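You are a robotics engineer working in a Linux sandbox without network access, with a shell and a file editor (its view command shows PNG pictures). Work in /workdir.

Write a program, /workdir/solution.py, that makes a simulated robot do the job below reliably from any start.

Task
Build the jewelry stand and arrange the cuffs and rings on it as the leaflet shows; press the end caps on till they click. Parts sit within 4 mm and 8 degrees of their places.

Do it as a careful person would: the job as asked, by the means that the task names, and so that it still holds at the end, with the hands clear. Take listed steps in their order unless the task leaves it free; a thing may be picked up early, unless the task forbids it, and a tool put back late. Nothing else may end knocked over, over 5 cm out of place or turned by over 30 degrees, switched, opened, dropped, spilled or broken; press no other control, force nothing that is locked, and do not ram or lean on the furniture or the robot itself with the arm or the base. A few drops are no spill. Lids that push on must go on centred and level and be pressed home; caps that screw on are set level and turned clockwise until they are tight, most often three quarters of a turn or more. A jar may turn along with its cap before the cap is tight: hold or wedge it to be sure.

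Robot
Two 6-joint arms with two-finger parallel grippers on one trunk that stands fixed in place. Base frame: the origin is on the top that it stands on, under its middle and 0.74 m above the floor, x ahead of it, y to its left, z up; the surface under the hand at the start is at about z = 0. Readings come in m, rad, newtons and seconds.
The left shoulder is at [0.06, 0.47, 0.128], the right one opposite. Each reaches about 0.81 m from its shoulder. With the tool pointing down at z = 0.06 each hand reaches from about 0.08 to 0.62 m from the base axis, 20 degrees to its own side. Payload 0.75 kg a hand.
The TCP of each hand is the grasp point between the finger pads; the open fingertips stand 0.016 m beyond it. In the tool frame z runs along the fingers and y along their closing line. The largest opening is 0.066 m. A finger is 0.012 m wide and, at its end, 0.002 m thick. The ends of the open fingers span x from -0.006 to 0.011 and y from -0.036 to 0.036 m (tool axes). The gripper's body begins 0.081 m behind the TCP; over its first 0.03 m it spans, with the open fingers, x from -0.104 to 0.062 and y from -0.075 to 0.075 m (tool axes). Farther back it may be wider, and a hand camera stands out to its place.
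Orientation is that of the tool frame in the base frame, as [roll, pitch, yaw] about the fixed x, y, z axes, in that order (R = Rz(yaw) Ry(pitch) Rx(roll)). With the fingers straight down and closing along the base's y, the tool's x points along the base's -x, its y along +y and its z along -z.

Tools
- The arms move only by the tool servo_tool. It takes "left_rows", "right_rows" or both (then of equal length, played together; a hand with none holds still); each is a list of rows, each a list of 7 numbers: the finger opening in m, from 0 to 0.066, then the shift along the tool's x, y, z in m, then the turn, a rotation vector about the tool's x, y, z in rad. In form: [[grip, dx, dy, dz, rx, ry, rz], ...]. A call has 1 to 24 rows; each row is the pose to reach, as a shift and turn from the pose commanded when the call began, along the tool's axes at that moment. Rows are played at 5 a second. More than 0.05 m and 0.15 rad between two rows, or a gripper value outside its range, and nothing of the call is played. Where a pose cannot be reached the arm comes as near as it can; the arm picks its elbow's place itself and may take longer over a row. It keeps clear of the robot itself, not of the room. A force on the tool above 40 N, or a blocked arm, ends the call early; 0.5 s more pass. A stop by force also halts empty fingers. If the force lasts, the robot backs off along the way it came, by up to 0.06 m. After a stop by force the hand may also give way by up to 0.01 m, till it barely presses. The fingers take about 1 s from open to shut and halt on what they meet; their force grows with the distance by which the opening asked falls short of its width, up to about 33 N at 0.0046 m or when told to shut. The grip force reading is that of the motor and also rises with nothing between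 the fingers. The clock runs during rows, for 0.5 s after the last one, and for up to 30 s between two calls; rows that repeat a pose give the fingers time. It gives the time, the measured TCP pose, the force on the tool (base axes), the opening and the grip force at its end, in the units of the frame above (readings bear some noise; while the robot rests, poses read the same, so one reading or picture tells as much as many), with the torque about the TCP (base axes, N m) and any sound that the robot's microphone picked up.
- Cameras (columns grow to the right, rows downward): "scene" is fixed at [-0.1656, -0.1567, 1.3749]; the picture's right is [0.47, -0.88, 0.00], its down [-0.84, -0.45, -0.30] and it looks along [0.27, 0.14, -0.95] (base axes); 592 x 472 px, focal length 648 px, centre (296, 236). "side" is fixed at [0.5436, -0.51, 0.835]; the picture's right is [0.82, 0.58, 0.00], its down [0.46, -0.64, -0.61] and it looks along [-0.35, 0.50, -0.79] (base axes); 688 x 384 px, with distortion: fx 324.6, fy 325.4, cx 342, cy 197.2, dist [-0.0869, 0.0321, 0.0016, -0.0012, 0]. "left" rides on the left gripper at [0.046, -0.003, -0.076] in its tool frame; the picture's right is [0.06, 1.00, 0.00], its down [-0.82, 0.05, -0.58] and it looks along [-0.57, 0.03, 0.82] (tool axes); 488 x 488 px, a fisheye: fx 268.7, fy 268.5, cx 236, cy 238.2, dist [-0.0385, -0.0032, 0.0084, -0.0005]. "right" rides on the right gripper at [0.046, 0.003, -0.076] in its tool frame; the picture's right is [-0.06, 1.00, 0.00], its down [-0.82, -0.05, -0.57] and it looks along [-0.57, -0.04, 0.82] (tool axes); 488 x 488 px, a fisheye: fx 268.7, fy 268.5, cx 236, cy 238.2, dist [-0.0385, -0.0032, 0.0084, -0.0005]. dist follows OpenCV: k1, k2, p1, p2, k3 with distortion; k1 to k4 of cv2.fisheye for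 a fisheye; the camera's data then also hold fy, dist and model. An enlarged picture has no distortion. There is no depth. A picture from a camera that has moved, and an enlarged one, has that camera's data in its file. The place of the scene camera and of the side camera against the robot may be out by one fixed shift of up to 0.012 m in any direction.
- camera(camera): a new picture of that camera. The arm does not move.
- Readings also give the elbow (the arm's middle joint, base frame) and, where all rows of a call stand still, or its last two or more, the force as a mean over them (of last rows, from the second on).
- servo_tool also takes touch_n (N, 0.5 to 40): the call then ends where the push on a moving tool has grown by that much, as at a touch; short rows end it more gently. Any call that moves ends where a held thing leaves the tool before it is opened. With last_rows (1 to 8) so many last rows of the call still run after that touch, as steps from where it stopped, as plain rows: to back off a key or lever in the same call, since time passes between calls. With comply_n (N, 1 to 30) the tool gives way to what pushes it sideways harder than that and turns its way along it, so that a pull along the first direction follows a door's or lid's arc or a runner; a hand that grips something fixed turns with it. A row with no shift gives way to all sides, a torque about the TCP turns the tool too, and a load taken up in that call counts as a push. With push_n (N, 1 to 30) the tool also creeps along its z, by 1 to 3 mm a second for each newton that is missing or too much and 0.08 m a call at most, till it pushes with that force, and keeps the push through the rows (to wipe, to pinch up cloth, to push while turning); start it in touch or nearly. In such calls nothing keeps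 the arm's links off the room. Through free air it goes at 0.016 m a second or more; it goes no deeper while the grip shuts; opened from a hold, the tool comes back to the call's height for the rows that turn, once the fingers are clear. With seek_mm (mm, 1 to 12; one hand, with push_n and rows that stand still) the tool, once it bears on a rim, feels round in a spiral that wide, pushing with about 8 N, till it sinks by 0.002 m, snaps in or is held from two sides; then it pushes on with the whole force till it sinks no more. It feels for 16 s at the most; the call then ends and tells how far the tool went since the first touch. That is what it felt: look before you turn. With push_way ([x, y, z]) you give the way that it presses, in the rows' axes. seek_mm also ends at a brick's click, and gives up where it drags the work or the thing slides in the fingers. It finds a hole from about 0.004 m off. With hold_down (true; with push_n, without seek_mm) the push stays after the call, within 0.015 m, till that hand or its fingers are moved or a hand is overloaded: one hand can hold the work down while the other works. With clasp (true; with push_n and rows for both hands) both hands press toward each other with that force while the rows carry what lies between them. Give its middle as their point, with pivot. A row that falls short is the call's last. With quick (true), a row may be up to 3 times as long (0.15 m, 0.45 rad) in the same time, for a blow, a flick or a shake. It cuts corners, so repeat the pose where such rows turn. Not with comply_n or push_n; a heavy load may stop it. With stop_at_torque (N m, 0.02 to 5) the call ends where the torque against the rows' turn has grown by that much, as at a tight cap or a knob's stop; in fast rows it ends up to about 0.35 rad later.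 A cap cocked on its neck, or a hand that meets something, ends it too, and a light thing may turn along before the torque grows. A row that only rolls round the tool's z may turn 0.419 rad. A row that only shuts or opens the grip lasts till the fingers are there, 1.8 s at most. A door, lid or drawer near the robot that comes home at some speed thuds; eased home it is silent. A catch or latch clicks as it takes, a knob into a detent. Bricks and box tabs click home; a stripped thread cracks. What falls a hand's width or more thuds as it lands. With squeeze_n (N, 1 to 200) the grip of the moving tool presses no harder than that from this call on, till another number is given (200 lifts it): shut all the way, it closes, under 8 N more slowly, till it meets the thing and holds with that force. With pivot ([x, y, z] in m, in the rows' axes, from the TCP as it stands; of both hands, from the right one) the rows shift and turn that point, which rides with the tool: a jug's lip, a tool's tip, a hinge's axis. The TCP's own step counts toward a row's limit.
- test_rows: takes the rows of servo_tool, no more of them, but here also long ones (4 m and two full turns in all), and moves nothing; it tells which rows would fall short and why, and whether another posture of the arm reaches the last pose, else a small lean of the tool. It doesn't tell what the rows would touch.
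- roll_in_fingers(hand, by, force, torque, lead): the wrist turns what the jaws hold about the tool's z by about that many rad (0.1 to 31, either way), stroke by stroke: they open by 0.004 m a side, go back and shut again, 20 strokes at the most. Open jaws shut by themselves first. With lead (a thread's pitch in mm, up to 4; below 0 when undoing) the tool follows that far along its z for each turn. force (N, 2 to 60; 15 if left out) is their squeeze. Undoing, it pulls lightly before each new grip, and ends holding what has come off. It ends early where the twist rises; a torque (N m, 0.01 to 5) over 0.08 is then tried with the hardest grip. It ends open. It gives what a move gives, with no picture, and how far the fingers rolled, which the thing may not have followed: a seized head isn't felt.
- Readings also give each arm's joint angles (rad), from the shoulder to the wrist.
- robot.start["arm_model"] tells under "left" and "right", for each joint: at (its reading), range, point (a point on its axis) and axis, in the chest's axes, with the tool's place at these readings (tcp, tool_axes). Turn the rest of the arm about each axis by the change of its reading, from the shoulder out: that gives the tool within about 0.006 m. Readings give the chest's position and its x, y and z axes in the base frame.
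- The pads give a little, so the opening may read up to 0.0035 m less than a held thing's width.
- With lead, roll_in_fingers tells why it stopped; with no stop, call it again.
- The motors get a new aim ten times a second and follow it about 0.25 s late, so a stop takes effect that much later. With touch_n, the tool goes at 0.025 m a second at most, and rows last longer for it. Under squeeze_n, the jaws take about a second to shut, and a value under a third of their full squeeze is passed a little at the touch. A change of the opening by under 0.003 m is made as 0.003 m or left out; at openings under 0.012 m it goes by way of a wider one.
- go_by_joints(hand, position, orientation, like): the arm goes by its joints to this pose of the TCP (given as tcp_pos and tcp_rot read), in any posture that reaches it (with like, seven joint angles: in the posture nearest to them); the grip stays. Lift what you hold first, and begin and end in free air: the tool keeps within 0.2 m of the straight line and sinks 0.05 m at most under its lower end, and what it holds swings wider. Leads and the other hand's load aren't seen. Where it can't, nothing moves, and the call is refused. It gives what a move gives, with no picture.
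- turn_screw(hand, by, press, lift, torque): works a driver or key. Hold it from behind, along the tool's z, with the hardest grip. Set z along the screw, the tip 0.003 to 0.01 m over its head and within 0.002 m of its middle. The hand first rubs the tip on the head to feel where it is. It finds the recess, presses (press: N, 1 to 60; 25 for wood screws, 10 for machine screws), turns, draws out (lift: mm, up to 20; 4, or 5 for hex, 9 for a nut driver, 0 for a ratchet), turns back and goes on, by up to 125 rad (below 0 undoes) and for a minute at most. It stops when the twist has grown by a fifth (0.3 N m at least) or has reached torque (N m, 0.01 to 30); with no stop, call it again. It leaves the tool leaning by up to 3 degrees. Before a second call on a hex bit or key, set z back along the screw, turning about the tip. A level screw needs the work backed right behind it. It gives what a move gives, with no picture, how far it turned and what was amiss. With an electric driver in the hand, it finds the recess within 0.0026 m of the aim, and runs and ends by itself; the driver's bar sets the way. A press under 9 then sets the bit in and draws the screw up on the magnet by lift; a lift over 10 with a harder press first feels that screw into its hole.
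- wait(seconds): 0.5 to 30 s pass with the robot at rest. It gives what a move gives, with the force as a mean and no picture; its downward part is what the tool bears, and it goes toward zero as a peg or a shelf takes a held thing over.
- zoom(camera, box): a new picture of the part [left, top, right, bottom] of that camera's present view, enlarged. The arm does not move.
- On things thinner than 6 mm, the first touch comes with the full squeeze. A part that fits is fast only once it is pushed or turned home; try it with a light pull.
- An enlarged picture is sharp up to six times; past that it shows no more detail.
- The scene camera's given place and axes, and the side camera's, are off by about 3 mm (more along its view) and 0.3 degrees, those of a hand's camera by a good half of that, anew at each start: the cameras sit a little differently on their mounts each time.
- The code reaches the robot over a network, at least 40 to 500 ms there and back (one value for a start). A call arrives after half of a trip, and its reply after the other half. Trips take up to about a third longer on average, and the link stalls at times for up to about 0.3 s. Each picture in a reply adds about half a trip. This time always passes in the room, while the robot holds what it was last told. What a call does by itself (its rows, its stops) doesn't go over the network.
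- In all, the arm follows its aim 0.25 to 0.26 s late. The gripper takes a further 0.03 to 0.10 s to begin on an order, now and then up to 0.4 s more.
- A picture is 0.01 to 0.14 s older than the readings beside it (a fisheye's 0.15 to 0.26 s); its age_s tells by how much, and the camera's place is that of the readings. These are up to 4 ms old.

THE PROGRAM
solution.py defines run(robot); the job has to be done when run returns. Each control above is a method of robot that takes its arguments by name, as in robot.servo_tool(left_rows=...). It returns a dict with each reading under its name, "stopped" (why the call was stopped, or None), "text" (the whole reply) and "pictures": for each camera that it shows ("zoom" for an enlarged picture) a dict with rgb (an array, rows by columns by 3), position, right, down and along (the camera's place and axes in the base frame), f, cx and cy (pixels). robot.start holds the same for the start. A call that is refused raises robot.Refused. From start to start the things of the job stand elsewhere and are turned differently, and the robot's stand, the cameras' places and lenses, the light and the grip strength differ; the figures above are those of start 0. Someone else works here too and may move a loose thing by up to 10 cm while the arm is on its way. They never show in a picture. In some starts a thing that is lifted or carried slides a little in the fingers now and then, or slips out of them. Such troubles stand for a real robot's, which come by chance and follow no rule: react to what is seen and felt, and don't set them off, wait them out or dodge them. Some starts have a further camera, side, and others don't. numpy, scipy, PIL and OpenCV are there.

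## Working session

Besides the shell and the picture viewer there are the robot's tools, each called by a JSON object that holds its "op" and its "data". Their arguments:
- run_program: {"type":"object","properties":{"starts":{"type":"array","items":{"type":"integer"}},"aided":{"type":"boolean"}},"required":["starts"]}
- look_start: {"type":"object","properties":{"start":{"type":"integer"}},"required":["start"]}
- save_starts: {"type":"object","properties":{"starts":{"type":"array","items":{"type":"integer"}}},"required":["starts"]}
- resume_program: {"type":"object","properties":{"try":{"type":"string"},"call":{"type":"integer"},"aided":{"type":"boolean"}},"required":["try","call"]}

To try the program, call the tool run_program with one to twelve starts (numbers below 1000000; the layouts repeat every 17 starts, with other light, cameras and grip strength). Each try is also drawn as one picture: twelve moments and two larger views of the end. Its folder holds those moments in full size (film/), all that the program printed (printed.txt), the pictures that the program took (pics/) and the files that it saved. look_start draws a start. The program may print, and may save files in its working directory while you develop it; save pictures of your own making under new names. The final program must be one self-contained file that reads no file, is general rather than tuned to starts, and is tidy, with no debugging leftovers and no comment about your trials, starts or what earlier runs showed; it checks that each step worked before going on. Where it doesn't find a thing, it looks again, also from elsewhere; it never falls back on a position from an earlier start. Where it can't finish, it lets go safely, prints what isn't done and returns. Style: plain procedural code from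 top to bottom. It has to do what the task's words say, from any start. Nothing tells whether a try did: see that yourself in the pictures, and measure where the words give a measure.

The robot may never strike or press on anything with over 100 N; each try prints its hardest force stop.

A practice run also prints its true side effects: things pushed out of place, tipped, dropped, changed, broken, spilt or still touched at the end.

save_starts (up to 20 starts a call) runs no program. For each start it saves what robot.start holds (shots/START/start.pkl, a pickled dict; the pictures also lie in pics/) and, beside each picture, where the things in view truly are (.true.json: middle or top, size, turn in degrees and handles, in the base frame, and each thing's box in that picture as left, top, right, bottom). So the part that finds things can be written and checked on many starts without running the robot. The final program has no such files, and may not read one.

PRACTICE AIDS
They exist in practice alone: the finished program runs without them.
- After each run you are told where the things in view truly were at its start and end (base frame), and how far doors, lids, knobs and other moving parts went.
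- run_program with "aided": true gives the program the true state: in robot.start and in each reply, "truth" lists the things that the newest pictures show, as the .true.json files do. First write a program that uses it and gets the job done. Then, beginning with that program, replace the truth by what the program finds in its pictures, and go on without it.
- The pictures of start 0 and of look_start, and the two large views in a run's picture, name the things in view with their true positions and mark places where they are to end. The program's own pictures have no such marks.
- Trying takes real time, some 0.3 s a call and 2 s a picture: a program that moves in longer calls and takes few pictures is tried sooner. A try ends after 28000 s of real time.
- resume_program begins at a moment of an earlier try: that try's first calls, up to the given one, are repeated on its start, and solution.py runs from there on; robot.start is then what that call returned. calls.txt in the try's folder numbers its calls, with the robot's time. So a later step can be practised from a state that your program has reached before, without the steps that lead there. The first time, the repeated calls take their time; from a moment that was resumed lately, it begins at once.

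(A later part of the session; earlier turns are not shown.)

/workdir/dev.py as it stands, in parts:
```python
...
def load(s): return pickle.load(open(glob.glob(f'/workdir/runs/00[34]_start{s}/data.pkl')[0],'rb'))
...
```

```bash
cd /workdir && cat src/f_look.py src/z_debug.py st.py lg.sh
```

```text
# ---------------------------------------------------------------------------------------- looking

def keep_to_work_area(cell, view):
    """Leaves out what a view shows beyond the free part of the table, and the arms."""
    pixels = np.indices(view["free"][::8, ::8].shape).transpose(1, 2, 0)[..., ::-1] * 8 + 4
    places = onto_level(view, pixels, 15 * MM)
    x, y, _ = np.moveaxis(apply(inv(cell["base"]), places), -1, 0)
    inside = (x > -0.06) & (places[..., 0] < 0.23) & (np.abs(y) < 0.58) & (np.hypot(x, y) > 0.05)
    inside &= np.hypot(x - 0.06, np.abs(y) - 0.47) > 0.125
    inside &= unhidden(places.reshape(-1, 3), view["T"][:3, 3], SCREENS[-1:]).reshape(inside.shape)
    rows, columns = view["free"].shape
    view["free"] &= np.kron(inside, np.ones((8, 8), bool))[:rows, :columns]
    if view["fisheye"] is None:
        for arm in cell["arms"]:
            cover(view, view["free"], links(arm, arm["q"]))
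            cover(view, view["free"], apply(true_tool(arm), np.r_[BODY, FINGER]))


def place_robot(cell, base):
    """Notes where the robot stands, and with that all the obstacles that stay where they are."""
    cell["base"] = base
    for arm in cell["arms"]:
        arm["shoulder"] = base @ SHOULDERS[arm["hand"]]
    cell["fixed"] = [solid(0, 0, -100, (900, 900, 100)), *GROUND, (LEAFLET, np.array([12, 215, 175]) * MM), *WALLS]
    cell["fixed"] += [(base @ T, size) for T, size in TRUNK]


def locate_plate(cell):
    """Finds the plate in the scene camera's picture; that gives the places of camera and robot."""
    picture = cell["robot"].camera(camera="scene")["pictures"]["scene"]
    view = make_view(picture, camera_pose(picture))
    maps, points = edge_maps(np.sqrt(view["rgb"] + 10)), FIXTURE["points"][::3]
    trials = []
    for yaw in (0, -4, 4, -8, 8):
        shifts = lattice((230, 470, 81), (-150, 150, 101), (0, 0, 1))
        T = at(350, 0, 0, yaw)
        bins, _ = edge_bins(view, apply(T, points), FIXTURE["along"][::3] @ T[:3, :3].T)
        pixels = project(view, points @ T[:3, :3].T + shifts[:, None])
        scores = sum(sample(maps[k], pixels[:, bins == k]).sum(1) for k in np.unique(bins))
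        trials.append(fit(view, FIXTURE, pose(shifts[scores.argmax()], T[:3, :3]), spread((5, 5, 9), (0.4, 0.4, 2))))
    best = max(trials, key=lambda trial: trial["support"])
    if best["support"] < 0.3:
        raise Setback("the plate isn't in sight")
    T = best["pose"]
    cell["scene"] = inv(T) @ view["T"]
    place_robot(cell, inv(pose(T[:3, 3] * [1, 1, 0], rot(2, np.arctan2(T[1, 0], T[0, 0])))))


def scene_view(cell):
    """A sharp view of the work area from the scene camera."""
    robot = cell["robot"]
    whole = robot.camera(camera="scene")["pictures"]["scene"]
    view = make_view(whole, cell["scene"])
    keep_to_work_area(cell, view)
    box = np.array(cv2.boundingRect(view["free"]), float)
    size = np.array(view["free"].shape[::-1]) * 0.75 * MM / pixel_size(view, np.zeros(3))
    counts = np.ceil((box[2:] - size) / (0.92 * size)).astype(int) + 1
    zooms = []
    for left in np.linspace(box[0], box[0] + box[2] - size[0], counts[0]):
        for top in np.linspace(box[1], box[1] + box[3] - size[1], counts[1]):
            if view["free"][int(top):int(top + size[1]), int(left):int(left + size[0])].mean() > 0.03:
                corners = [left, top, left + size[0], top + size[1]]
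                zooms.append(robot.zoom(camera="scene", box=[float(c) for c in corners])["pictures"]["zoom"])
    view = stitch(whole, zooms, cell["scene"])
    result = fit(view, FIXTURE, np.eye(4), spread((1.5, 1.5, 4), 0.3), blockers_of(cell["parts"]))
    if result["support"] > 0.3:
        cell["scene"] = view["T"] = inv(result["pose"]) @ view["T"]
    keep_to_work_area(cell, view)
    return view


def forget(part):
    part.update(pose=None, seat=None)


def rule_out(part):
    """Forgets a part's pose, and notes that a find at this place came to nothing."""
    part["ruled out"].append(part["pose"][:3, 3])
    forget(part)


def survey(cell):
    """Parks the arms, checks each loose part in the scene camera's picture, and looks for the others."""
    for arm in cell["arms"]:
        park(arm)
    view, parts = scene_view(cell), cell["parts"]
    for part in [part for part in parts if part["pose"] is not None and not part["seat"]]:
        result = refit(view, part, part["pose"], LYING, blockers_of(parts, part))
        if result["support"] + result["weakest"] < 0.7 and result["length"] > 2 * part["shape"]["radius"]:
            forget(part)
    search(view, parts, 0.22)
    cell["surveyed"] = True


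def finger_edges(opening):
    return lines([[(x, side * (y + opening / 2 / MM), z) for x, y, z in path]
                  for path in FINGER_EDGES for side in (1, -1)], 2)


def hand_picture(arm):
    note(arm, arm["robot"].wait(seconds=0.5))
    return arm["robot"].camera(camera=arm["hand"])["pictures"][arm["hand"]]


def cover_hand(view, tool, opening):
    """Leaves out what the fingers and the gripper's body hide from the hand's camera."""
    for near, far in zip(FINGER_SLICES[:-1], FINGER_SLICES[1:]):
        for side in (1, -1):
            cover(view, view["free"], apply(tool, (np.r_[near, far] + Y * opening / 2) * [1, side, 1]), 5)
    for y in range(-75, 75, 10):
        cover(view, view["free"], apply(tool, lattice((-22, 24, 2), (y, y + 10, 2), (-81, -69, 2))), 5)


def calibrate_mount(arm):
    """Finds the camera's true place on the hand from the fingers in its picture."""
    covariance = spread(1.7, 0.25)
    for opening in (WIDE_OPEN, 40 * MM, 18 * MM):
        set_grip(arm, opening)
        picture = hand_picture(arm)
        arm.setdefault("mount", inv(SHOULDERS[arm["hand"]] @ chain(arm["q"])[2]) @ camera_pose(picture))
        result = fit(make_view(picture, arm["mount"]), finger_edges(arm["opening"]), np.eye(4), covariance)
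        if result["support"] > 0.5:
            arm["mount"], covariance = inv(result["pose"]) @ arm["mount"], result["covariance"] + spread(0.3, 0.03)
    arm["grip"] = WIDE_OPEN


def landmarks(view, centre, parts, blockers):
    """The visible edges of the fixture and of some parts, as one shape with its origin at centre."""
    eye = view["T"][:3, 3]
    edges = [outline(FIXTURE, np.eye(4), eye, blockers)]
    edges += [outline(part["shape"], part["pose"], eye, [other for other in blockers if other[1] is not part["pose"]])
              for part in parts if in_view(view, part["pose"][None, :3, 3])[0]]
    points, along, _ = (np.concatenate(column) for column in zip(*edges))
    near = norm(points - eye, axis=1) < 0.45
    return dict(points=points[near] - centre, along=along[near])


def look(arm, but=None):
    """Takes a picture with the hand's camera, and learns from the landmarks in it where the hand truly is."""
    held, parts, picture = arm["held"], arm["cell"]["parts"], hand_picture(arm)
    keep = np.r_[np.ones(18), np.full(6, np.exp(-norm(arm["q"] - arm["last look"]) / 0.5))]
    errors = arm["errors"] * keep
    doubt = arm["doubt"] * np.outer(keep, keep) + ERRORS * (1 - keep ** 2) + 0.03 * ERRORS * (keep < 1)
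    tool = true_tool(arm, errors=errors)
    H = np.array([step_to(tool, T) for T in true_tool(arm, errors=errors + 1e-5 * np.eye(24))]).T / 1e-5
    view = make_view(picture, tool @ arm["mount"])
    cover_hand(view, tool, arm["opening"])
    blockers = blockers_of(parts) + ([(held["shape"], tool @ held["in hand"])] if held else [])
    marks = landmarks(view, tool[:3, 3], [p for p in parts if p["pose"] is not None and p is not but], blockers)
    prior = H @ doubt @ H.T
    tries = 4 if np.trace(prior[3:, 3:]) > DEG ** 2 else 1
    result = max((fit(view, marks, pose(tool[:3, 3]), prior) for _ in range(tries)), key=lambda r: r["support"])
    view["located"] = result["support"] > 0.4 and result["length"] > 0.1
    if view["located"]:
        seen = pose(tool[:3, 3]) @ inv(result["pose"]) @ tool
        gain = doubt @ H.T @ inv(prior)
        errors = errors + gain @ step_to(tool, seen)
        errors[18:] += step_to(true_tool(arm, errors=errors), seen)
        doubt = doubt - gain @ (prior - result["covariance"]) @ gain.T
        tool = seen
    arm.update({"errors": errors, "doubt": (doubt + doubt.T) / 2, "last look": arm["q"]})
    return dict(view, T=tool @ arm["mount"], tool=tool, doubt=carried(H @ doubt @ H.T, -tool[:3, 3]))


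def calibrate(arm):
    """Looks at the plate from several sides, and at the arm's own side of the table."""
    calibrate_mount(arm)
    side = np.sign(SHOULDERS[arm["hand"]][1, 3])
    located = 0
    for x, y, share in ((-40, 60, 0.5), (-20, 20, 0.1), (-60, 0, 0.9), (-130, 260, 0.5), (-40, 100, 0.3), (0, 60, 0.7)):
        postures = vantages(arm, np.array([x, side * y, 20]) * MM, 0.19)
        if len(postures) and located < 4:
            travel(arm, postures[int(share * len(postures))])
            located += look(arm)["located"]
    park(arm)
    if located < 2:
        raise Setback(f"the {arm['hand']} hand's camera doesn't find the plate")


def hunt(cell, is_found):
    """Looks for missing parts with the hands' cameras, all over the table, till is_found() says so."""
    for arm in cell["arms"]:
        side = np.sign(SHOULDERS[arm["hand"]][1, 3])
        for x, y in ((430, 330), (400, 140), (260, 300), (250, 80), (100, 220), (300, 480)):
            postures = vantages(arm, apply(cell["base"], np.array([x, side * y, 10]) * MM), 0.18)
            if len(postures) and not is_found():
                travel(arm, postures[strain(postures).argmin()])
                view = look(arm)
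                keep_to_work_area(cell, view)
                search(view, cell["parts"], 0.33)
        park(arm)


import time as _time, os as _os, pickle as _pickle, traceback as _tb
np.set_printoptions(precision=1,suppress=True,linewidth=220)
_S=dict(clock=0,truth=None,O=None,n=0,pic=0,ov=None,cell=None,f=None,t0=_time.time())
def _L(*a):
    _S['f'].write('%.0f '%_S['clock']+' '.join(str(x) for x in a)+'\n'); _S['f'].flush()
class _Spy:
    def __init__(s,r): s._r=r; s.Refused=r.Refused; s.start=r.start
    def __getattr__(s,n):
        f=getattr(s._r,n)
        def g(*a,**k):
            r=f(*a,**k); _S['clock']=r.get('clock',_S['clock']); _S['n']+=1; _S['r']=r
            if r.get('truth'): _S['truth']=r['truth']
            odd=[l for l in r['text'].split('\n') if l and not l.startswith(('clock','left_','right_','chest','left joints','right joints')) and n not in('camera','zoom')]
            if odd or r.get('stopped'): _L('   REPLY',_S['n'],r.get('stopped'),odd)
            return r
        return g
def _things(t): return t['things'] if isinstance(t,dict) else t
def _err(part,T):
    if not _S['truth'] or _S['O'] is None or T is None: return ''
    c=apply(T,np.array([0,0,0.004*(part['kind']=='cuff')]))
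    cand=[t for t in _things(_S['truth']) if part['kind'] in t['name'].replace('earring','').replace('ring cone','cone') and (part['kind'] not in('cuff','ring') or part['colour'] in t['name'])]
    if not cand: return 'no truth'
    t=min(cand,key=lambda t:norm(np.array(t['centre'])-_S['O']-c))
    return 'err%s tilt %.0f/%s'%((c-np.array(t['centre'])+_S['O'])*1e3,np.degrees(np.arccos(np.clip(T[2,2],-1,1))),t.get('tilt'))
def _p(T): return 'None' if T is None else '%s%s'%(T[:3,3]*1e3,Rotation.from_matrix(T[:3,:3]).as_euler('xyz',degrees=True).round())
def _wrap(name):
    def deco(w):
        f=globals()[name]; globals()[name]=lambda *a,**k:w(f,*a,**k)
    return deco
def _flush():
    if _S['ov'] is not None: cv2.imwrite('ov/%03d.jpg'%_S['ov'][2],_S['ov'][1][...,::-1],[cv2.IMWRITE_JPEG_QUALITY,88])
    _S['ov']=None
def _draw(view,shape,T,blockers,col):
    k=2 if view['fisheye'] is not None else 1
    if _S['ov'] is None or _S['ov'][0] is not view['rgb']:
        _flush(); im=(255*(view['rgb']/255)**0.7).astype(np.uint8); im[view['free']==0]//=2
        _S['ov']=(view['rgb'],cv2.resize(im,None,fx=k,fy=k,interpolation=cv2.INTER_CUBIC),_S['n'])
    P=outline(shape,T,view['T'][:3,3],blockers)[0]
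    for u in (project(view,P[in_view(view,P)])+0.5)*k-0.5 if len(P) else []:
        cv2.circle(_S['ov'][1],tuple(np.rint(u*16).astype(int).tolist()),10,col,-1,cv2.LINE_AA,4)
@_wrap('fit')
def _(f,view,shape,guess,cov,blockers=()):
    r=f(view,shape,guess,cov,blockers); _S['fit']=r; _S['fits']=_S.get('fits',[])[-9:]+[dict(r,_s=shape)]
    if view['fisheye'] is not None and not _S.get('searching'): _draw(view,shape,r['pose'],blockers,(0,255,0) if 'planes' in shape else (255,255,0))
    return r
@_wrap('search')
def _(f,view,parts,least):
    new=[p for p in parts if p['pose'] is None]; t=_time.process_time(); _S['searching']=1
    if view['fisheye'] is None and new: _pickle.dump(dict(rgb=view['rgb'].astype(np.uint8),T=view['T'],f=view['f'],centre=view['centre'],free=np.packbits(view['free']),known=[p['pose'] for p in parts],base=_S['cell']['base']),open('view%03d.pkl'%_S['n'],'wb'))
    f(view,parts,least); _S['searching']=0
    _L('search',_S['n'],'%.0fs'%(_time.process_time()-t))
    for p in new: _L('   found',p['name'],_p(p['pose']),'m%.2f'%p.get('merit',0),_err(p,p['pose']))
    _draw(view,FIXTURE,np.eye(4),(),(255,255,0))
    for p in parts:
        if p['pose'] is not None: _draw(view,p['shape'],p['pose'],blockers_of(parts,p),(0,255,0))
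    _flush()
@_wrap('set_up')
def _(f,robot):
    _S['cell']=f(robot); return _S['cell']
@_wrap('locate_plate')
def _(f,cell):
    f(cell); _L('plate',_p(inv(cell['base'])),_S['O'])
@_wrap('calibrate_mount')
def _(f,arm):
    f(arm); _L('mount',_p(arm['mount']),'%.2f'%_S['fit']['support'])
@_wrap('look')
def _(f,arm,but=None):
    v=f(arm,but); r=_S['fit']
    _pickle.dump(dict(png=cv2.imencode('.png',v['rgb'].astype(np.uint8))[1],free=np.packbits(v['free']),**{k:v[k] for k in('T','tool','f','centre','fisheye','doubt')},opening=arm['opening'],hand=arm['hand'],parts=[(p['name'],p['pose']) for p in arm['cell']['parts']],held=arm['held'] and (arm['held']['name'],arm['held']['in hand']),truth=_S['truth'],O=_S['O']),open('ov/%03d.pkl'%_S['n'],'wb'))
    _L('  look',_S['n'],arm['hand'][0],'sup %.2f len %.2f'%(r['support'],r['length']),'' if v['located'] else 'LOST','corr',step_to(pose(v['tool'][:3,3]),r['pose'])[3:]*1e3,(_S.get('pre',v['tool'])[:3,3]-v['tool'][:3,3])*1e3,'rest',arm['errors'][18:]*1e3); return v
@_wrap('play')
def _(f,arm,c):
    r=f(arm,c)
    if 'shoulder' in arm: _S['pre']=true_tool(arm)
    return r
@_wrap('sight')
def _(f,arm,part):
    T=part['pose']; _S['fits']=[]; _S['g']=[]
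    try: return f(arm,part)
    finally: _L('  sight',_S['n'],part['name'],' '.join('%.2f/%.2f'%(r['support'],r['weakest']) for r in _S['fits'] if r['length']<8*part['shape']['radius']*4 and 'planes' in r['_s']),'moved',step_to(T,part['pose'] if part['pose'] is not None else T)*np.r_[[1e3]*3,[57.3]*3],_p(part['pose']),_err(part,part['pose']))
@_wrap('is_reversed')
def _(f,view,part,blockers,margin):
    r=f(view,part,blockers,margin); _L('  flip',_S['n'],part['name'],'seated' if part['seat'] else 'side' if margin==1 else 'top','%.2f'%(_S['g'][-1]/_S['g'][-2]),r); return r
@_wrap('refit')
def _(f,*a):
    r=f(*a); _S['g']=_S.get('g',[])[-20:]+[r['gain']+1e-9]; return r
@_wrap('aim')
def _(f,arm,target,near,view):
    part=arm['held']; T=f(arm,target,near,view); k=len(target['parents'])
    _L('  aim',' '.join('%.2f'%r['support'] for r in _S['fits'][len(_S['fits'])-k:]),'goal',step_to(target['pose'],T@part['in hand'])[:3]*1e3,_err(part,true_tool(arm)@part['in hand'])); return T
@_wrap('sight_in_hand')
def _(f,arm,view,target):
    part=arm['held']; H=part['in hand']
    try: f(arm,view,target)
    finally: _L('  inhand',_S['n'],' '.join('%.2f'%r['support'] for r in _S['fits'][-3:]),'slid',step_to(H,part['in hand'])*np.r_[[1e3]*3,[57.3]*3],_err(part,true_tool(arm)@part['in hand']))
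@_wrap('glide')
def _(f,arm,T,learn=True):
    f(arm,T,learn); e=step_to(T,true_tool(arm))*1e3; _L('      glide',_S['n'],'z%.1f'%(T[2,3]*1e3),'miss',e,'F',np.array(_S['r'][arm['hand']+'_contact_force']),*(['sag',arm['sag']*1e3,'band',arm['band']] if learn else [_err(arm['held'],true_tool(arm)@arm['held']['in hand']) if arm['held'] else '']))
@_wrap('travel')
def _(f,arm,q):
    t=_S['clock']; a=arm['adrift']; f(arm,q); _L('    travel',_S['n'],arm['hand'][0],'%.0fs'%(_S['clock']-t),'q',(q*57.3).round(),'miss',(arm['q']-q)*1e3,'resync' if a else '')
@_wrap('lower')
def _(f,arm,T,entry):
    h=f(arm,T,entry); p=arm['held']; _L('  lower',_S['n'],'%.1f of %.0f'%(h*1e3,entry*1e3),*([_p(true_tool(arm)@p['in hand']),_err(p,true_tool(arm)@p['in hand'])] if p else [])); return h
@_wrap('set_grip')
def _(f,arm,o):
    f(arm,o); _L('    grip %.1f -> %.1f'%(o*1e3,arm['opening']*1e3),_S['r'][arm['hand']+'_grip_force'])
@_wrap('push_till_click')
def _(f,arm):
    g=globals()['play']; T=true_tool(arm); Q=[]
    def p(arm,c):
        g(arm,c); Q.append('%.0f:%s'%(arm['force'],(apply(true_tool(arm),TIP_CORNER)-apply(T,TIP_CORNER))*1e3))
    globals()['play']=p
    try: f(arm)
    finally: globals()['play']=g
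    _L('  pressed',arm['clicked'],arm['hand'],'%.0f'%np.degrees(np.arccos(-T[2,2])),apply(T,TIP_CORNER)*1e3,*Q[::3],*Q[-2:])
@_wrap('press_home')
def _(f,cell,seat):
    _L('PRESS',_S['n']); f(cell,seat); _L('  after press',_p(seat['part']['pose']),_err(seat['part'],seat['part']['pose']))
@_wrap('measure')
def _(f,view,part,slack,blockers):
    r=f(view,part,slack,blockers); _S.setdefault('m',[]).append((part,r)); return r
@_wrap('inspect')
def _(f,cell):
    _S['m']=[]; _dump(cell); f(cell)
    for s in cell['seats']:
        p=s['part']; _L('  inspect',s['name'],is_done(s),' '.join('%.2f/%.2f/%.0f'%(r['support'],r['weakest'],r['length']/p['shape']['radius']) for q,r in _S['m'] if q is p),*([step_to(s['pose'],p['pose'])[:3]*1e3,_err(p,p['pose'])] if p['pose'] is not None else []))
def _ix(l,x): return None if x is None else [i for i,y in enumerate(l) if y is x][0]
def _dump(cell):
    _pickle.dump(dict(base=cell['base'],scene=cell['scene'],surveyed=cell['surveyed'],O=_S['O'],n=_S['n'],arms=[{k:v for k,v in a.items() if k not in('robot','cell','held')} for a in cell['arms']],
        parts=[(p['pose'],_ix(cell['seats'],p['seat']),p['ruled out'],p['fallen']) for p in cell['parts']],seats=[(_ix(cell['parts'],s['part']),s['clicked'],s['tries']) for s in cell['seats']]),open('ov/state%04d.pkl'%_S['n'],'wb'))
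def _load(cell,d):
    place_robot(cell,d['base']); cell.update(scene=d['scene'],surveyed=d['surveyed']); _S['O']=d['O']; _S['n']=d['n']
    for a,b in zip(cell['arms'],d['arms']): a.update(b)
    for p,(T,s,r,*x) in zip(cell['parts'],d['parts']): p.update({'fallen':any(x),'pose':T,'seat':None if s is None else cell['seats'][s],'ruled out':r})
    for s,(p,c,t) in zip(cell['seats'],d['seats']): s.update(part=None if p is None else cell['parts'][p],clicked=c,tries=max(t-1,0))
@_wrap('work_on')
def _(f,cell,seat):
    _dump(cell)
    if _STOP and _ix(cell['seats'],seat)>=_STOP: raise _Stop()
    f(cell,seat)
@_wrap('get_bearings')
def _(f,cell):
    if _STATE: _load(cell,_pickle.loads(__import__('base64').b64decode(_STATE)))
    else: f(cell)
class _Stop(Exception): pass
_STOP=0; _STATE=None
@_wrap('plan')
def _(f,cell,parts,seat):
    t=_time.process_time(); m=f(cell,parts,seat)
    if not m: return m
    _L('PLAN',_S['n'],m['part']['name'],m['arm']['hand'],'cost %.1f'%m['cost'],'direct' if m['target'] is seat else 'VIA '+_p(m['target']['pose']),'w%.0f'%(m['width']*1e3),'tilts %.0f %.0f'%tuple(np.degrees(np.arccos(-m[k][2,2])) for k in('take','put')),'%.1fs'%(_time.process_time()-t)); return m
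@_wrap('put')
def _(f,m):
    f(m); _L('PUT',m['part']['name'],'seated' if m['part']['seat'] else 'loose' if m['target']['seat'] else 'aside',_p(m['part']['pose']))
_init=Setback.__init__
def _sb(s,*a): _L('SETBACK',_S['n'],*a); _init(s,*a)
Setback.__init__=_sb
_real_run=run
def run(robot):
    _os.makedirs('ov',exist_ok=True); _S['f']=open('log.txt','w'); t=robot.start.get('truth')
    if t:
        _S['truth']=t; c=[x['centre'] for x in _things(t) if x['name']=='ring cone' and abs(x['centre'][2]-0.047)<0.002]
        for x,y in [(x,y) for x in (.375,.325) for y in (.06,.01,-.04)]:
            if any(abs(k[0]-x-.075)<.003 and min(abs(k[1]-y+.18),abs(k[1]-y+.235))<.002 for k in c): _S['O']=np.array([x,y,0])
    try: _real_run(_Spy(robot))
    except _Stop: pass
    except Exception as e: open('crash.txt','w').write(_tb.format_exc()); _L('CRASH',repr(e)); print('CRASH',repr(e))
    finally: _flush(); _L('END calls',_S['n'],'cpu %.0f real %.0f'%(_time.process_time(),_time.time()-_S['t0']))
import sys,re,glob
for a in sys.argv[1:]:
  for d in sorted(glob.glob('/workdir/runs/%s*'%a)):
    out=[]; cur=None
    for l in open(d+'/log.txt'):
        w=l.split()
        if len(w)<2: continue
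        if w[1]=='PLAN': cur=[w[4][:3]+w[5][0].upper()+('*' if 'VIA' in l else '')+'@'+w[2]+':']; out.append(cur)
        elif w[1]=='lower' and cur is not None: cur.append('%.0f'%float(w[3]))
        elif w[1]=='pressed': cur.append('P'+w[2][0]+re.findall(r'(\d+):\[',l)[-2])
        elif w[1]=='PRESS': cur=['press@'+w[2]+':']; out.append(cur)
        elif w[1]=='inspect' and 'False' in l: out.append(['\n   '+' '.join(w[1:])+'\n  '])
        elif w[1]=='PUT' and 'loose' in l: cur.append('LOOSE')
        elif w[1] in('SETBACK','CRASH'): out.append(['\n   '+' '.join(w[1:])[:130]+'\n  '])
        elif w[1]=='REPLY' and "['heard: snap']" not in l and "None ['hardest" not in l: out.append(['\n   '+' '.join(w[1:])[:150]+'\n  '])
        elif 'LOST' in l: out.append(['LOST@'+w[2]])
        elif w[1]=='search' and w[0]!='4' and not (out and out[-1][0][:4] in('none',) ): out.append(['s'+w[2]])
        elif w[1]=='found' and 'None' in l and (not out or 'none' not in out[-1][0]): out.append(['none:'+w[2]+w[3]])
        elif w[1]=='END': out.append([' '.join(w)])
    print(d.split('/')[-1],' '.join(c[0]+','.join(c[1:]) for c in out))
#!/bin/bash
# lg.sh run-dir [pattern]  : the main lines of a log
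grep -E "${2:-PLAN|PUT|SETBACK|lower|pressed|REPLY|LOST|END|Error|found.*None}" runs/$1*/log.txt -h | sed -E 's/ +/ /g; s/\[ /[/g; s/ \]/]/g' | cut -c1-${3:-170}
```

```bash
cd /workdir && diff -r src src_022 && echo same; python3 st.py 023 | cut -c1-1500; awk '/PLAN.*silver ring/{p=1} p' runs/023_start1032/log.txt | grep -vE "glide" | sed -E 's/ +/ /g; s/\[ /[/g' | cut -c1-190 | head -50
```

```text
same
023_start1024 uprL@65:2 uprL@103:11,-1 barL@138: 
   REPLY 152 stopped in row 12 (left hand): the held thing left the tool; the commanded pose is now the measured one ['stopped in row 12 (left hand): the
   
   SETBACK 152 the left arm was stopped: stopped in row 12 (left hand): the held thing left the tool; the commanded pose is now the m
   s169 barL@169:0 capR@208:0 press@243:-0,PT12 capL@267:1 press@300:-0,PT18 cufR@326:1 cufL@369:2 cufR@413:1 cufR@465:2 conR@515:-0 conR@560:-1 rinR@600:-0 rinR@640:-0 rinR@682:0 LOST@689 rinR@722:-1 disL@758:-1 LOST@767 1231 END calls 814 cpu 113 real 1255
023_start1026 uprR@64:0 uprL@96:11,12,-0 barL@167:0 capR@218:-0 press@265:0,PT22 capL@300:-0 press@336:1,PT15 cufR@364:2 cufR@419:1 cufR@470:1 cufR@522:1 conR@568:-1 conR@607:-1 rinR@644:-1 rinR@698:1 LOST@705 rinR@742:-1 LOST@749 rinR@777: 
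   SETBACK 780 the green ring isn't where it was
   s795 rinR@795:-0 LOST@802 disL@833:-0 1285 END calls 893 cpu 85 real 1289
023_start1027 uprL@67:-0 uprL@102:11,-1 barL@148:-0 capL@193:-1 press@225:1,PT18 capL@261:0 press@296:0,PT21 cufR*@326:-0 cufL@361:1 cufR*@408:-0 cufL@440:2 cufR@491:1 cufL@545:2 conR@589:-0 conR@627:10,-2 rinR@671:54,1 rinR@729:0 LOST@737 rinR@770:-0 rinR@810:1 disL@863:-0 1383 END calls 921 cpu 100 real 1385
023_start1032 uprL@74:1 uprL@109:-1 barL@146:-0 capR@189:10,9,9,10,10,9,9,8,9,10,10,9,10,10,-1 
   SETBACK 336 the gold cap doesn't go in
   LOST@347 s376 capR@376:12,8,9,0 press@437:1,PT17 capL@464:1 LOST@470 LOST@473 press@496:1,PT15 cufR*@525:2 cufL@555:2 cufR@598:-1 cufR@649:-0 cufR@690:0 conR@731:12,-0 conR@767:-1 rinR@805:-0 rinR@846:26 
   SETBACK 870 the silver ring has slid too far in the fingers
   
   SETBACK 874 no place to put the silver ring down
   
   SETBACK 875 no place to put the silver ring down
   
   SETBACK 876 no place to put the silver ring down
   s954 rinR@954:-1 rinR@1000:-1 disL@1044:1 
   inspect gold cuff False 0.74/0.63/5 0.66/0.51/4 0.62/0.56/6 0.57/0.53/2 [3.1 0.6 0.7] err[ 0.1 -0.5 0.2] tilt 1/3
   cufL@1101:1 cufL@1142:1 cufL@1184:1 cufL@1223:1 
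   inspect gold cuff False 0.72/0.62/6 0.66/0.57/3 0.59/0.53/6 0.47/0.28/2 [2.6 1. 0.7] err[0.7 0. 0.2] tilt 1/4
   cufL@1280:1 
   inspect silver cuff False 0.64/0.50/6 0.53/0.42/2 0.55/0.50/6 0.46/0.29/2 [ 3.1 -0.7 0.6] err[ 1.1 -0.7 0.1] tilt 0/33
   2030 END calls 1337 cpu 111 real 1984
1272 PLAN 846 silver ring right cost 2.3 direct w22 tilts 1 0 3.6s
1283 travel 848 r 12s q [19. 19. 97. -3. 61. 43.] miss [-0.5 -0.2 -4.8 -1.6 1.9 5. ] 
1284 look 850 r sup 0.85 len 0.13 corr [-0.8 -0.9 -1.8] [0. -0.5 -0. ] rest [-0.1 0.5 0.1 0.6 0.8 1.4]
1284 sight 850 silver ring 0.46/0.40 0.77/0.72 moved [-1.8 0.5 -0.6 -8.8 -11.1 0. ] [93.9 -353. 12.9][-9. -11. 1.] err[0.9 -1. -1.1] tilt 15/0
1289 look 854 r sup 0.88 len 0.10 corr [-0.5 -0. 0.1] [-0.1 -0.2 0.4] rest [-0. 0.7 -0.3 0.6 0.2 0.4]
1289 sight 854 silver ring 0.37/0.33 0.43/0.36 moved [0.5 -0.9 -0.3 0. 0. -0.6] [94.4 -353.9 12.6][-9. -11. 0.] err[1.4 -1.9 -1.4] tilt 15/0
1303 grip 0.0 -> 20.9 25.9
1314 travel 868 r 10s q [58. 26. 73. -3. 79. -83.] miss [-0.3 3.2 9.1 -0.2 -2.4 -3.8] 
1316 look 870 r sup 0.59 len 0.78 corr [4.6 -8. 0.9] [-1.1 0.6 -0. ] rest [1. 0.1 -0.6 -4.4 7.5 -0.9]
1316 SETBACK 870 the silver ring has slid too far in the fingers
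1316 inhand 870 0.53 0.70 0.62 slid [1.6 -0. -3.1 -0. 13.9 0. ] err[0.6 0.2 0.7] tilt 14/14
1319 grip 73.4 -> 64.4 0.0
1324 SETBACK 874 no place to put the silver ring down
1326 SETBACK 875 no place to put the silver ring down
1328 SETBACK 876 no place to put the silver ring down
1401 lower 933 26.2 of 0 [-40. -82.5 33.2][7. 12. 166.] err[1. -0.5 -0.8] tilt 14/1
1402 grip 30.7 -> 30.6 0.0
1412 travel 937 r 8s q [0. -23. 94. 0. 110. 0.] miss [-4.9 2.5 -4.8 -6. -0.7 3.7] 
1412 search 954 0s
1412 found silver ring [-41.1 -81.6 33.5][0. 0. -0.] m0.45 err[-0.1 0.4 -0.5] tilt 0/0
1412 PLAN 954 red ring right cost 2.0 direct w22 tilts 0 0 6.3s
1431 travel 956 r 19s q [70. 5. 118. -4. 54. -11.] miss [-3.1 6.5 6. -3. -4.1 -1.1] 
1432 look 958 r sup 0.74 len 0.29 corr [0.9 1.1 -0.5] [1. 1.4 -0.7] rest [-0.1 -1.3 0.1 -0.9 -0.7 0.5]
1432 sight 958 red ring 0.67/0.65 0.48/0.41 0.67/0.65 0.67/0.66 moved [-0.3 -0.9 0.2 -0. -0. 0. ] [-182.1 -171. 13.7][-0. -0. 0.] err[-0.1 -1. -0.3] tilt 0/0
1437 look 962 r sup 0.70 len 0.27 corr [0.9 1.7 -0.7] [-0.1 -0.1 -0.3] rest [-0. -1.3 0.3 -1.6 -2.2 1.1]
1437 sight 962 red ring 0.66/0.62 0.46/0.33 0.65/0.61 0.66/0.61 moved [-0. -0.4 0.3 -0.1 0. -0.1] [-182.1 -171.4 13.9][-0. -0. -0.] err[-0.1 -1.4 -0.1] tilt 1/0
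1444 grip 0.0 -> 20.5 25.5
1451 travel 969 r 6s q [61. 38. 53. -3. 87. 55.] miss [-2.7 1.8 -4. -2. 5.9 5. ] 
1452 look 971 r sup 0.74 len 0.57 corr [-2.1 -1.2 1.5] [-0.1 -1.4 0.3] rest [0. 0. -0.2 1.9 1.1 -1.4]
1452 inhand 971 0.73 0.72 0.72 slid [-0. 0. 0.7 0. -0.5 0. ] err[0.1 0.1 -1.1] tilt 0/0
1452 aim 0.68 goal [0. 0. 0.] err[0.1 0.1 -1.1] tilt 0/0
1455 look 974 r sup 0.73 len 0.61 corr [-0.5 0.7 0. ] [-0.2 -0.2 -0.4] rest [0.2 -0. 0.1 2.1 0.3 -1.2]
1455 aim 0.64 goal [0. 0. 0.] err[-0.2 0.2 -1.1] tilt 0/0
1477 lower 990 -0.6 of 44 [-42.1 -24.9 41.9][0. 0. -75.] err[-0.1 0.1 -1.1] tilt 0/0
1479 look 993 r sup 0.64 len 0.56 corr [0.3 0.7 -1. ] [0.8 0.6 0.3] rest [-0.1 0. 0. 1.2 -0.5 0.2]
1479 aim 0.75 goal [0. 0. 0.] err[0.2 -0.2 -1.3] tilt 0/0
1485 grip 30.5 -> 30.6 0.1
1488 look 1000 r sup 0.69 len 0.61 corr [-1.1 0.7 1.1] [-0.1 0. 0.5] rest [0.1 0.1 -0.4 2.2 -1.1 -0.9]
1488 sight 1000 red ring 0.62/0.60 0.74/0.67 moved [-0.4 -0.1 -0.1 0. -0. 0.2] [-41.9 -25.2 42.4][0. 0. -75.] err[0.1 -0.2 -0.6] tilt 0/0
1488 PUT red ring seated [-41.9 -25.2 42.4][0. 0. -75.]
1488 PLAN 1000 green ring right cost 2.0 direct w22 tilts 0 0 5.7s
1499 travel 1001 r 11s q [78. 10. 113. -4. 55. 58.] miss [0.3 -4.7 11.5 -2.3 0.3 4.9] 
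1500 look 1003 r sup 0.79 len 0.16 corr [0.1 -3.5 -0.7] [-0.6 -0.4 -0.8] rest [0.6 0.3 0.2 0. 3.2 0.6]
1500 sight 1003 green ring 0.65/0.60 0.66/0.61 moved [1.9 0.7 -0.1 0. -0. 0. ] [-228.3 -127.7 4.3][0. -0. -0.] err[0.7 0.3 -0.7] tilt 1/0
1506 look 1008 r sup 0.76 len 0.16 corr [0.3 4.9 -0.8] [-0.7 0. 0.8] rest [1.2 0.2 -0.6 -0.1 -1.8 1.3]
1506 sight 1008 green ring 0.64/0.59 0.64/0.60 moved [0.6 -0.1 -0.6 0. -0. 0.2] [-227.7 -127.8 3.8][0. -1. 0.] err[1.3 0.2 -1.2] tilt 1/0
1519 grip 0.0 -> 21.2 26.2
1528 travel 1021 r 8s q [58. 26. 73. -3. 79. -83.] miss [2.2 5.6 -7.8 1.2 1.9 4. ] 
1530 look 1023 r sup 0.55 len 0.81 corr [2.2 -7.6 1.7] [0.2 0.3 -0.2] rest [0.9 -0.1 -0.3 -2.1 7.2 -1.7]
1530 inhand 1023 0.68 0.68 0.69 slid [0.3 -0.1 0.5 -0. 0.4 -0. ] err[-0.2 0.3 -1. ] tilt 0/0
```

```bash
cd /workdir && ls runs | tail -22 | tr '\n' ' '; echo; ls runs/023_start1032 runs/023_start1032/film; cat runs/023_start1032/printed.txt | tail -5 | cut -c1-1500; cat tr.py
```

```text
015_start0 015_start4 015_start6 016_start0 017_start0 018_start0 019_start0 020_start1021 020_start1023 020_start1029 021_start1020 021_start1022 021_start1029 021_start1032 022_start1022 022_start1025 022_start1028 022_start1032 023_start1024 023_start1026 023_start1027 023_start1032 
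runs/023_start1032:
calls.txt
film
film.png
log.txt
ov
pics
printed.txt
solution.py
view020.pkl
view954.pkl

runs/023_start1032/film:
00_0s.png
01_61s.png
02_133s.png
03_207s.png
04_320s.png
05_490s.png
06_712s.png
07_878s.png
08_1087s.png
09_1338s.png
10_1656s.png
11_2031s.png
Setback: the silver ring has slid too far in the fingers
Setback: no place to put the silver ring down
Setback: no place to put the silver ring down
Setback: no place to put the silver ring down
Not done: silver cuff
import sys,glob,pickle,numpy as np
np.set_printoptions(precision=0,suppress=True,linewidth=200)
r,a,b=sys.argv[1],int(sys.argv[2]),int(sys.argv[3]); names=sys.argv[4:]; last=None
for f in sorted(glob.glob(f'/workdir/runs/{r}/ov/[0-9]*.pkl'),key=lambda f:int(f.split('/')[-1][:-4])):
    n=int(f.split('/')[-1][:-4])
    if not a<=n<=b: continue
    d=pickle.load(open(f,'rb')); T=d['truth']; T=T['things'] if isinstance(T,dict) else T
    s=' '.join('%s%s t%s'%(t['name'].split()[0][:3],((np.array(t['centre'])-d['O'])*1e3).round().astype(int).tolist(),t.get('tilt')) for t in T if any(k in t['name'] for k in names)).replace(', ',',')
    own=' '.join('%s'%(p[:3,3]*1e3).round(1).tolist() for k,p in d['parts'] if p is not None and names[0] in k)
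    if (s,own)!=last: print(n,s,'| own',own)
    last=s,own
```

```bash
cd /workdir && cat > ev.py <<'EOF'
import sys,glob,pickle,numpy as np
N={'gold cuff':(35,54,93),'silver cuff':(35,18,93),'black cuff':(35,-18,93),'teal cuff':(35,-54,93),'bar':(35,0,98)}
for a in sys.argv[1:]:
  for r in sorted(glob.glob(f'/workdir/runs/{a}*')):
    fs=sorted(glob.glob(r+'/ov/[0-9]*.pkl'),key=lambda f:int(f.split('/')[-1][:-4]))
    last={}
    for f in fs[-4:]:
        d=pickle.load(open(f,'rb')); T=d['truth']
        if not T: continue
        T=T['things'] if isinstance(T,dict) else T
        for t in T:
            c=(np.array(t['centre'])-d['O'])*1e3
            if c[2]>60: last[t['name']+('' if 'cuff' in t['name'] or 'bar' in t['name'] else '+-'[int(c[1]<0)])]=(c,t)
    print(r.split('/')[-1],' '.join('%s%s[%.0f,%.0f,%.0f]t%s'%(k[:3],k[-3:],c[0]-35,c[1]-round(c[1]/18)*18 if 'cuff' in k or 'bar' in k else c[1]-86*np.sign(c[1]),c[2],t.get('tilt')) for k,(c,t) in sorted(last.items(),key=lambda x:x[0][::-1])))
print(t)
EOF
python3 ev.py 020 021 022_start1032 023; grep -h "inspect" runs/02[0-3]*/log.txt | grep -E "cuff|cap|bar" | sed -E 's/ +/ /g; s/\[ /[/g' | awk '{$1="";print}' | sed -E 's/( [0-9.]+\/[0-9.]+\/[0-9]+)+//' | sort | cut -c1-100 | head -70
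```

```text
020_start1021 braap+[-0,1,123]t0 walht+[-0,1,71]t0 braap-[-0,0,123]t0 walht-[-0,0,71]t0 goluff[-1,1,93]t4 blauff[1,-1,93]t4 teauff[-0,0,93]t4 siluff[-1,2,93]t4 velbar[-0,0,98]t15
020_start1023 braap+[1,0,123]t0 walht+[1,0,71]t0 braap-[1,0,123]t0 walht-[1,0,71]t0 goluff[-0,0,93]t3 blauff[-1,0,93]t3 teauff[-0,0,93]t3 siluff[-0,0,93]t3 velbar[1,-1,98]t15
020_start1029 braap+[-0,0,123]t0 walht+[-0,0,71]t0 braap-[-0,0,123]t0 walht-[-0,0,71]t0 goluff[2,0,93]t2 velbar[-0,-2,98]t15
021_start1020 braap+[-0,0,123]t0 walht+[-0,0,71]t0 braap-[-0,0,123]t0 walht-[-0,0,71]t0 goluff[2,0,93]t3 blauff[1,0,93]t3 teauff[1,-1,93]t3 siluff[1,-1,93]t3 velbar[-0,-1,98]t15
021_start1022 walht-[-0,0,71]t0
021_start1029 braap+[-0,0,123]t0 walht+[-0,0,71]t0 braap-[-0,0,123]t0 walht-[-0,0,71]t0 goluff[1,1,93]t3 blauff[2,2,93]t3 teauff[1,0,93]t3 siluff[2,0,93]t3 velbar[-0,-1,98]t15
021_start1032 
022_start1032 walht-[-0,1,71]t0
023_start1024 braap+[-0,0,123]t0 walht+[-0,0,71]t0 braap-[-0,0,123]t0 walht-[-0,0,71]t0 goluff[1,1,93]t3 blauff[1,-1,93]t3 teauff[-0,0,93]t3 siluff[2,-1,93]t3 velbar[-0,1,98]t15
023_start1026 braap+[-0,0,123]t0 walht+[-0,0,71]t0 braap-[1,1,123]t0 walht-[1,1,71]t0 goluff[-0,1,93]t3 blauff[-0,1,93]t3 teauff[-0,0,93]t3 siluff[-1,0,93]t3 velbar[1,1,98]t15
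023_start1027 braap+[-0,0,123]t0 walht+[-0,0,71]t0 braap-[1,0,123]t0 walht-[1,0,71]t0 goluff[-0,1,93]t3 blauff[-0,1,93]t3 teauff[-0,-1,93]t3 siluff[-0,0,93]t3 velbar[1,0,98]t15
023_start1032 braap+[1,0,123]t0 walht+[1,0,71]t0 braap-[-0,0,123]t0 walht-[-0,0,71]t0 goluff[1,1,93]t1 blauff[-0,-0,92]t24 teauff[-0,0,93]t26 siluff[2,0,93]t33 velbar[-0,1,98]t46
{'name': 'brass end cap', 'centre': [0.411, 0.096, 0.123], 'size': [0.022, 0.042, 0.014], 'yaw': -89.0, 'tilt': 0, 'foot_top_z': [0.116, 0.13]}
 inspect black cuff True [-0.1 -1. 0.9] err[-1.1 -1. 0.4] tilt 0/3
 inspect black cuff True [-0.7 -0.3 0.6] err[0.3 -0.2 0.1] tilt 1/3
 inspect black cuff True [-1.5 0.4 0.4] err[-1.4 -0.6 -0.1] tilt 2/3
 inspect black cuff True [0.4 -1.4 0.7] err[-0.5 -0.5 0.2] tilt 1/4
 inspect black cuff True [0.4 1.1 0.7] err[0.5 0.1 0.2] tilt 1/3
 inspect black cuff True [1.5 1.9 0.1] err[-0.5 -0.1 -0.4] tilt 0/3
 inspect black cuff True [2. -0.7 0.7] err[1. 0.3 0.2] tilt 0/3
 inspect black cuff True [2. 0.4 0.2] err[2. 0.4 0.7] tilt 1/24
 inspect black cuff True [2.1 0.6 0.5] err[0.1 -0.4 0. ] tilt 0/3
 inspect black cuff True [2.4 0.7 -0.2] err[0.4 0.7 -0.7] tilt 0/4
 inspect gold cap True [-0.1 -0.4 -0.5] err[-0.1 -0.4 0.5] tilt 1/0
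 inspect gold cap True [-0.1 0.6 0. ] err[-0.1 0.6 1. ] tilt 1/0
 inspect gold cap True [-0.3 -0.5 -0.3] err[-0.3 -0.5 0.7] tilt 1/0
 inspect gold cap True [-0.3 -0.8 -0.2] err[-0.3 -0.8 0.8] tilt 2/0
 inspect gold cap True [-0.4 -1.7 0.3] err[-0.4 -1.7 1.3] tilt 2/0
 inspect gold cap True [-0.4 0.4 -1.2] err[-0.4 0.4 -0.2] tilt 1/0
 inspect gold cap True [0. 0.6 -1. ] err[0. -0.4 0. ] tilt 1/0
 inspect gold cap True [0.1 -0.1 -1.1] err[0.1 -0.1 -0.1] tilt 1/0
 inspect gold cap True [0.1 -0.7 -0.6] err[0.1 -0.7 0.4] tilt 0/0
 inspect gold cap True [0.1 0.5 -1. ] err[0.1 -0.5 0. ] tilt 1/0
 inspect gold cap True [0.2 -0.9 -0.6] err[0.2 -0.9 0.4] tilt 2/0
 inspect gold cap True [0.3 0. -0.8] err[-0.7 0. 0.2] tilt 0/0
 inspect gold cap True [0.5 -0.2 -0.7] err[-0.5 -0.2 0.3] tilt 1/0
 inspect gold cap True [0.5 -0.6 -0.2] err[-0.5 -0.6 0.8] tilt 1/0
 inspect gold cap True [0.5 0.7 -0.6] err[-0.5 -0.3 0.4] tilt 1/0
 inspect gold cap True [0.5 0.8 -1.8] err[0.5 0.8 -0.8] tilt 1/0
 inspect gold cap True [0.6 -0.4 -1.1] err[-0.4 -0.4 -0.1] tilt 2/0
 inspect gold cap True [0.6 -0.5 -1.2] err[-0.4 -0.5 -0.2] tilt 2/0
 inspect gold cap True [0.6 0.3 -1.4] err[0.6 0.3 -0.4] tilt 1/0
 inspect gold cap True [0.6 0.8 -1.7] err[0.6 0.8 -0.7] tilt 1/0
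 inspect gold cuff False [2.6 1. 0.7] err[0.7 0. 0.2] tilt 1/4
 inspect gold cuff False [3.1 0.6 0.7] err[0.1 -0.5 0.2] tilt 1/3
 inspect gold cuff True [-0.4 -1. 0.4] err[-0.2 -1.1 -0.1] tilt 3/3
 inspect gold cuff True [-0.4 0.4 0.5] err[-0.5 -0.5 0. ] tilt 1/3
 inspect gold cuff True [-1.2 0.6 0.7] err[-1.2 -0.4 0.2] tilt 1/3
 inspect gold cuff True [-1.3 1.1 1.1] err[-0.2 0.1 0.6] tilt 1/4
 inspect gold cuff True [0.5 0.9 0.6] err[-0.6 -0.2 0.1] tilt 2/3
 inspect gold cuff True [0.7 1.6 0.6] err[-0.4 0.5 0.1] tilt 1/3
 inspect gold cuff True [1.9 -0.1 0.1] err[0.9 -1.1 -0.4] tilt 0/1
 inspect gold cuff True [2. -0.3 1.4] err[-0.1 -0.3 0.9] tilt 2/3
 inspect silver cuff False [3.1 -0.7 0.6] err[1.1 -0.7 0.1] tilt 0/33
 inspect silver cuff True [-0.4 -0.4 1.3] err[-0.4 -0.4 0.8] tilt 1/3
 inspect silver cuff True [-0.9 -0.3 0.9] err[-0.9 -0.2 0.4] tilt 1/3
 inspect silver cuff True [-1.2 -0.1 0.8] err[-0.2 -0.1 0.3] tilt 0/3
 inspect silver cuff True [-1.4 1. 1.2] err[-0.4 -1. 0.7] tilt 1/4
 inspect silver cuff True [0.4 -0.7 0.3] err[0.4 -0.8 -0.2] tilt 0/4
 inspect silver cuff True [0.8 -2. 1.3] err[-0.4 -1. 0.8] tilt 2/3
 inspect silver cuff True [1.5 -0.9 1.1] err[-0.5 0.1 0.6] tilt 0/3
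 inspect silver cuff True [1.8 -0.5 0.7] err[-0.4 -0.5 0.2] tilt 3/3
 inspect silver cuff True [2.1 0.4 1. ] err[0.1 -0.5 0.5] tilt 1/3
 inspect teal cuff True [-0.3 -0.7 0.7] err[-0.2 -0.7 0.2] tilt 2/3
 inspect teal cuff True [-0.5 -0.6 0.8] err[-0.5 -0.6 0.3] tilt 0/4
 inspect teal cuff True [-0.5 -1.3 0.9] err[-0.4 -1.3 0.4] tilt 2/3
 inspect teal cuff True [-1. -0.5 0.6] err[-0.9 0.5 0.1] tilt 2/3
 inspect teal cuff True [0.2 -0.1 0.7] err[-0.9 -0.1 0.2] tilt 1/3
 inspect teal cuff True [0.6 -0.2 0.9] err[0.5 -0.3 0.4] tilt 1/3
 inspect teal cuff True [1.6 -1. 1.1] err[0.4 -0.1 0.6] tilt 3/3
 inspect teal cuff True [1.6 0.3 0.7] err[0.6 0.3 0.2] tilt 1/3
 inspect teal cuff True [1.8 -0.2 0.7] err[0.6 -0.2 0.2] tilt 3/4
 inspect teal cuff True [2. -0. 0.5] err[1.8 -0. 0. ] tilt 3/26
 inspect velvet bar True [0.4 -0.7 0.4] err[0.4 0.3 0.4] tilt 30/15
 inspect velvet bar True [0.6 0. -0.8] err[0.6 -1. -0.8] tilt 1/15
 inspect velvet bar True [0.9 -2. -0.6] err[0.9 -1. -0.6] tilt 45/15
 inspect velvet bar True [1.4 -0.8 -0.9] err[1.4 -0.8 -0.9] tilt 1/15
 inspect velvet bar True [1.8 0.7 -1.7] err[1.8 -0.3 -1.7] tilt 1/46
 inspect velvet bar True [1.9 -1.2 -0.8] err[0.9 -0.2 -0.8] tilt 30/15
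 inspect velvet bar True [2.1 1.2 -2.1] err[1.1 0.2 -2.1] tilt 1/15
 inspect velvet bar True [2.3 0.3 -0.7] err[1.3 -0.7 -0.7] tilt 1/15
 inspect velvet bar True [2.5 0.3 -1. ] err[1.5 0.3 -1. ] tilt 30/15
 inspect velvet bar True [2.6 0.7 -1.8] err[1.6 -0.3 -1.8] tilt 1/15
```

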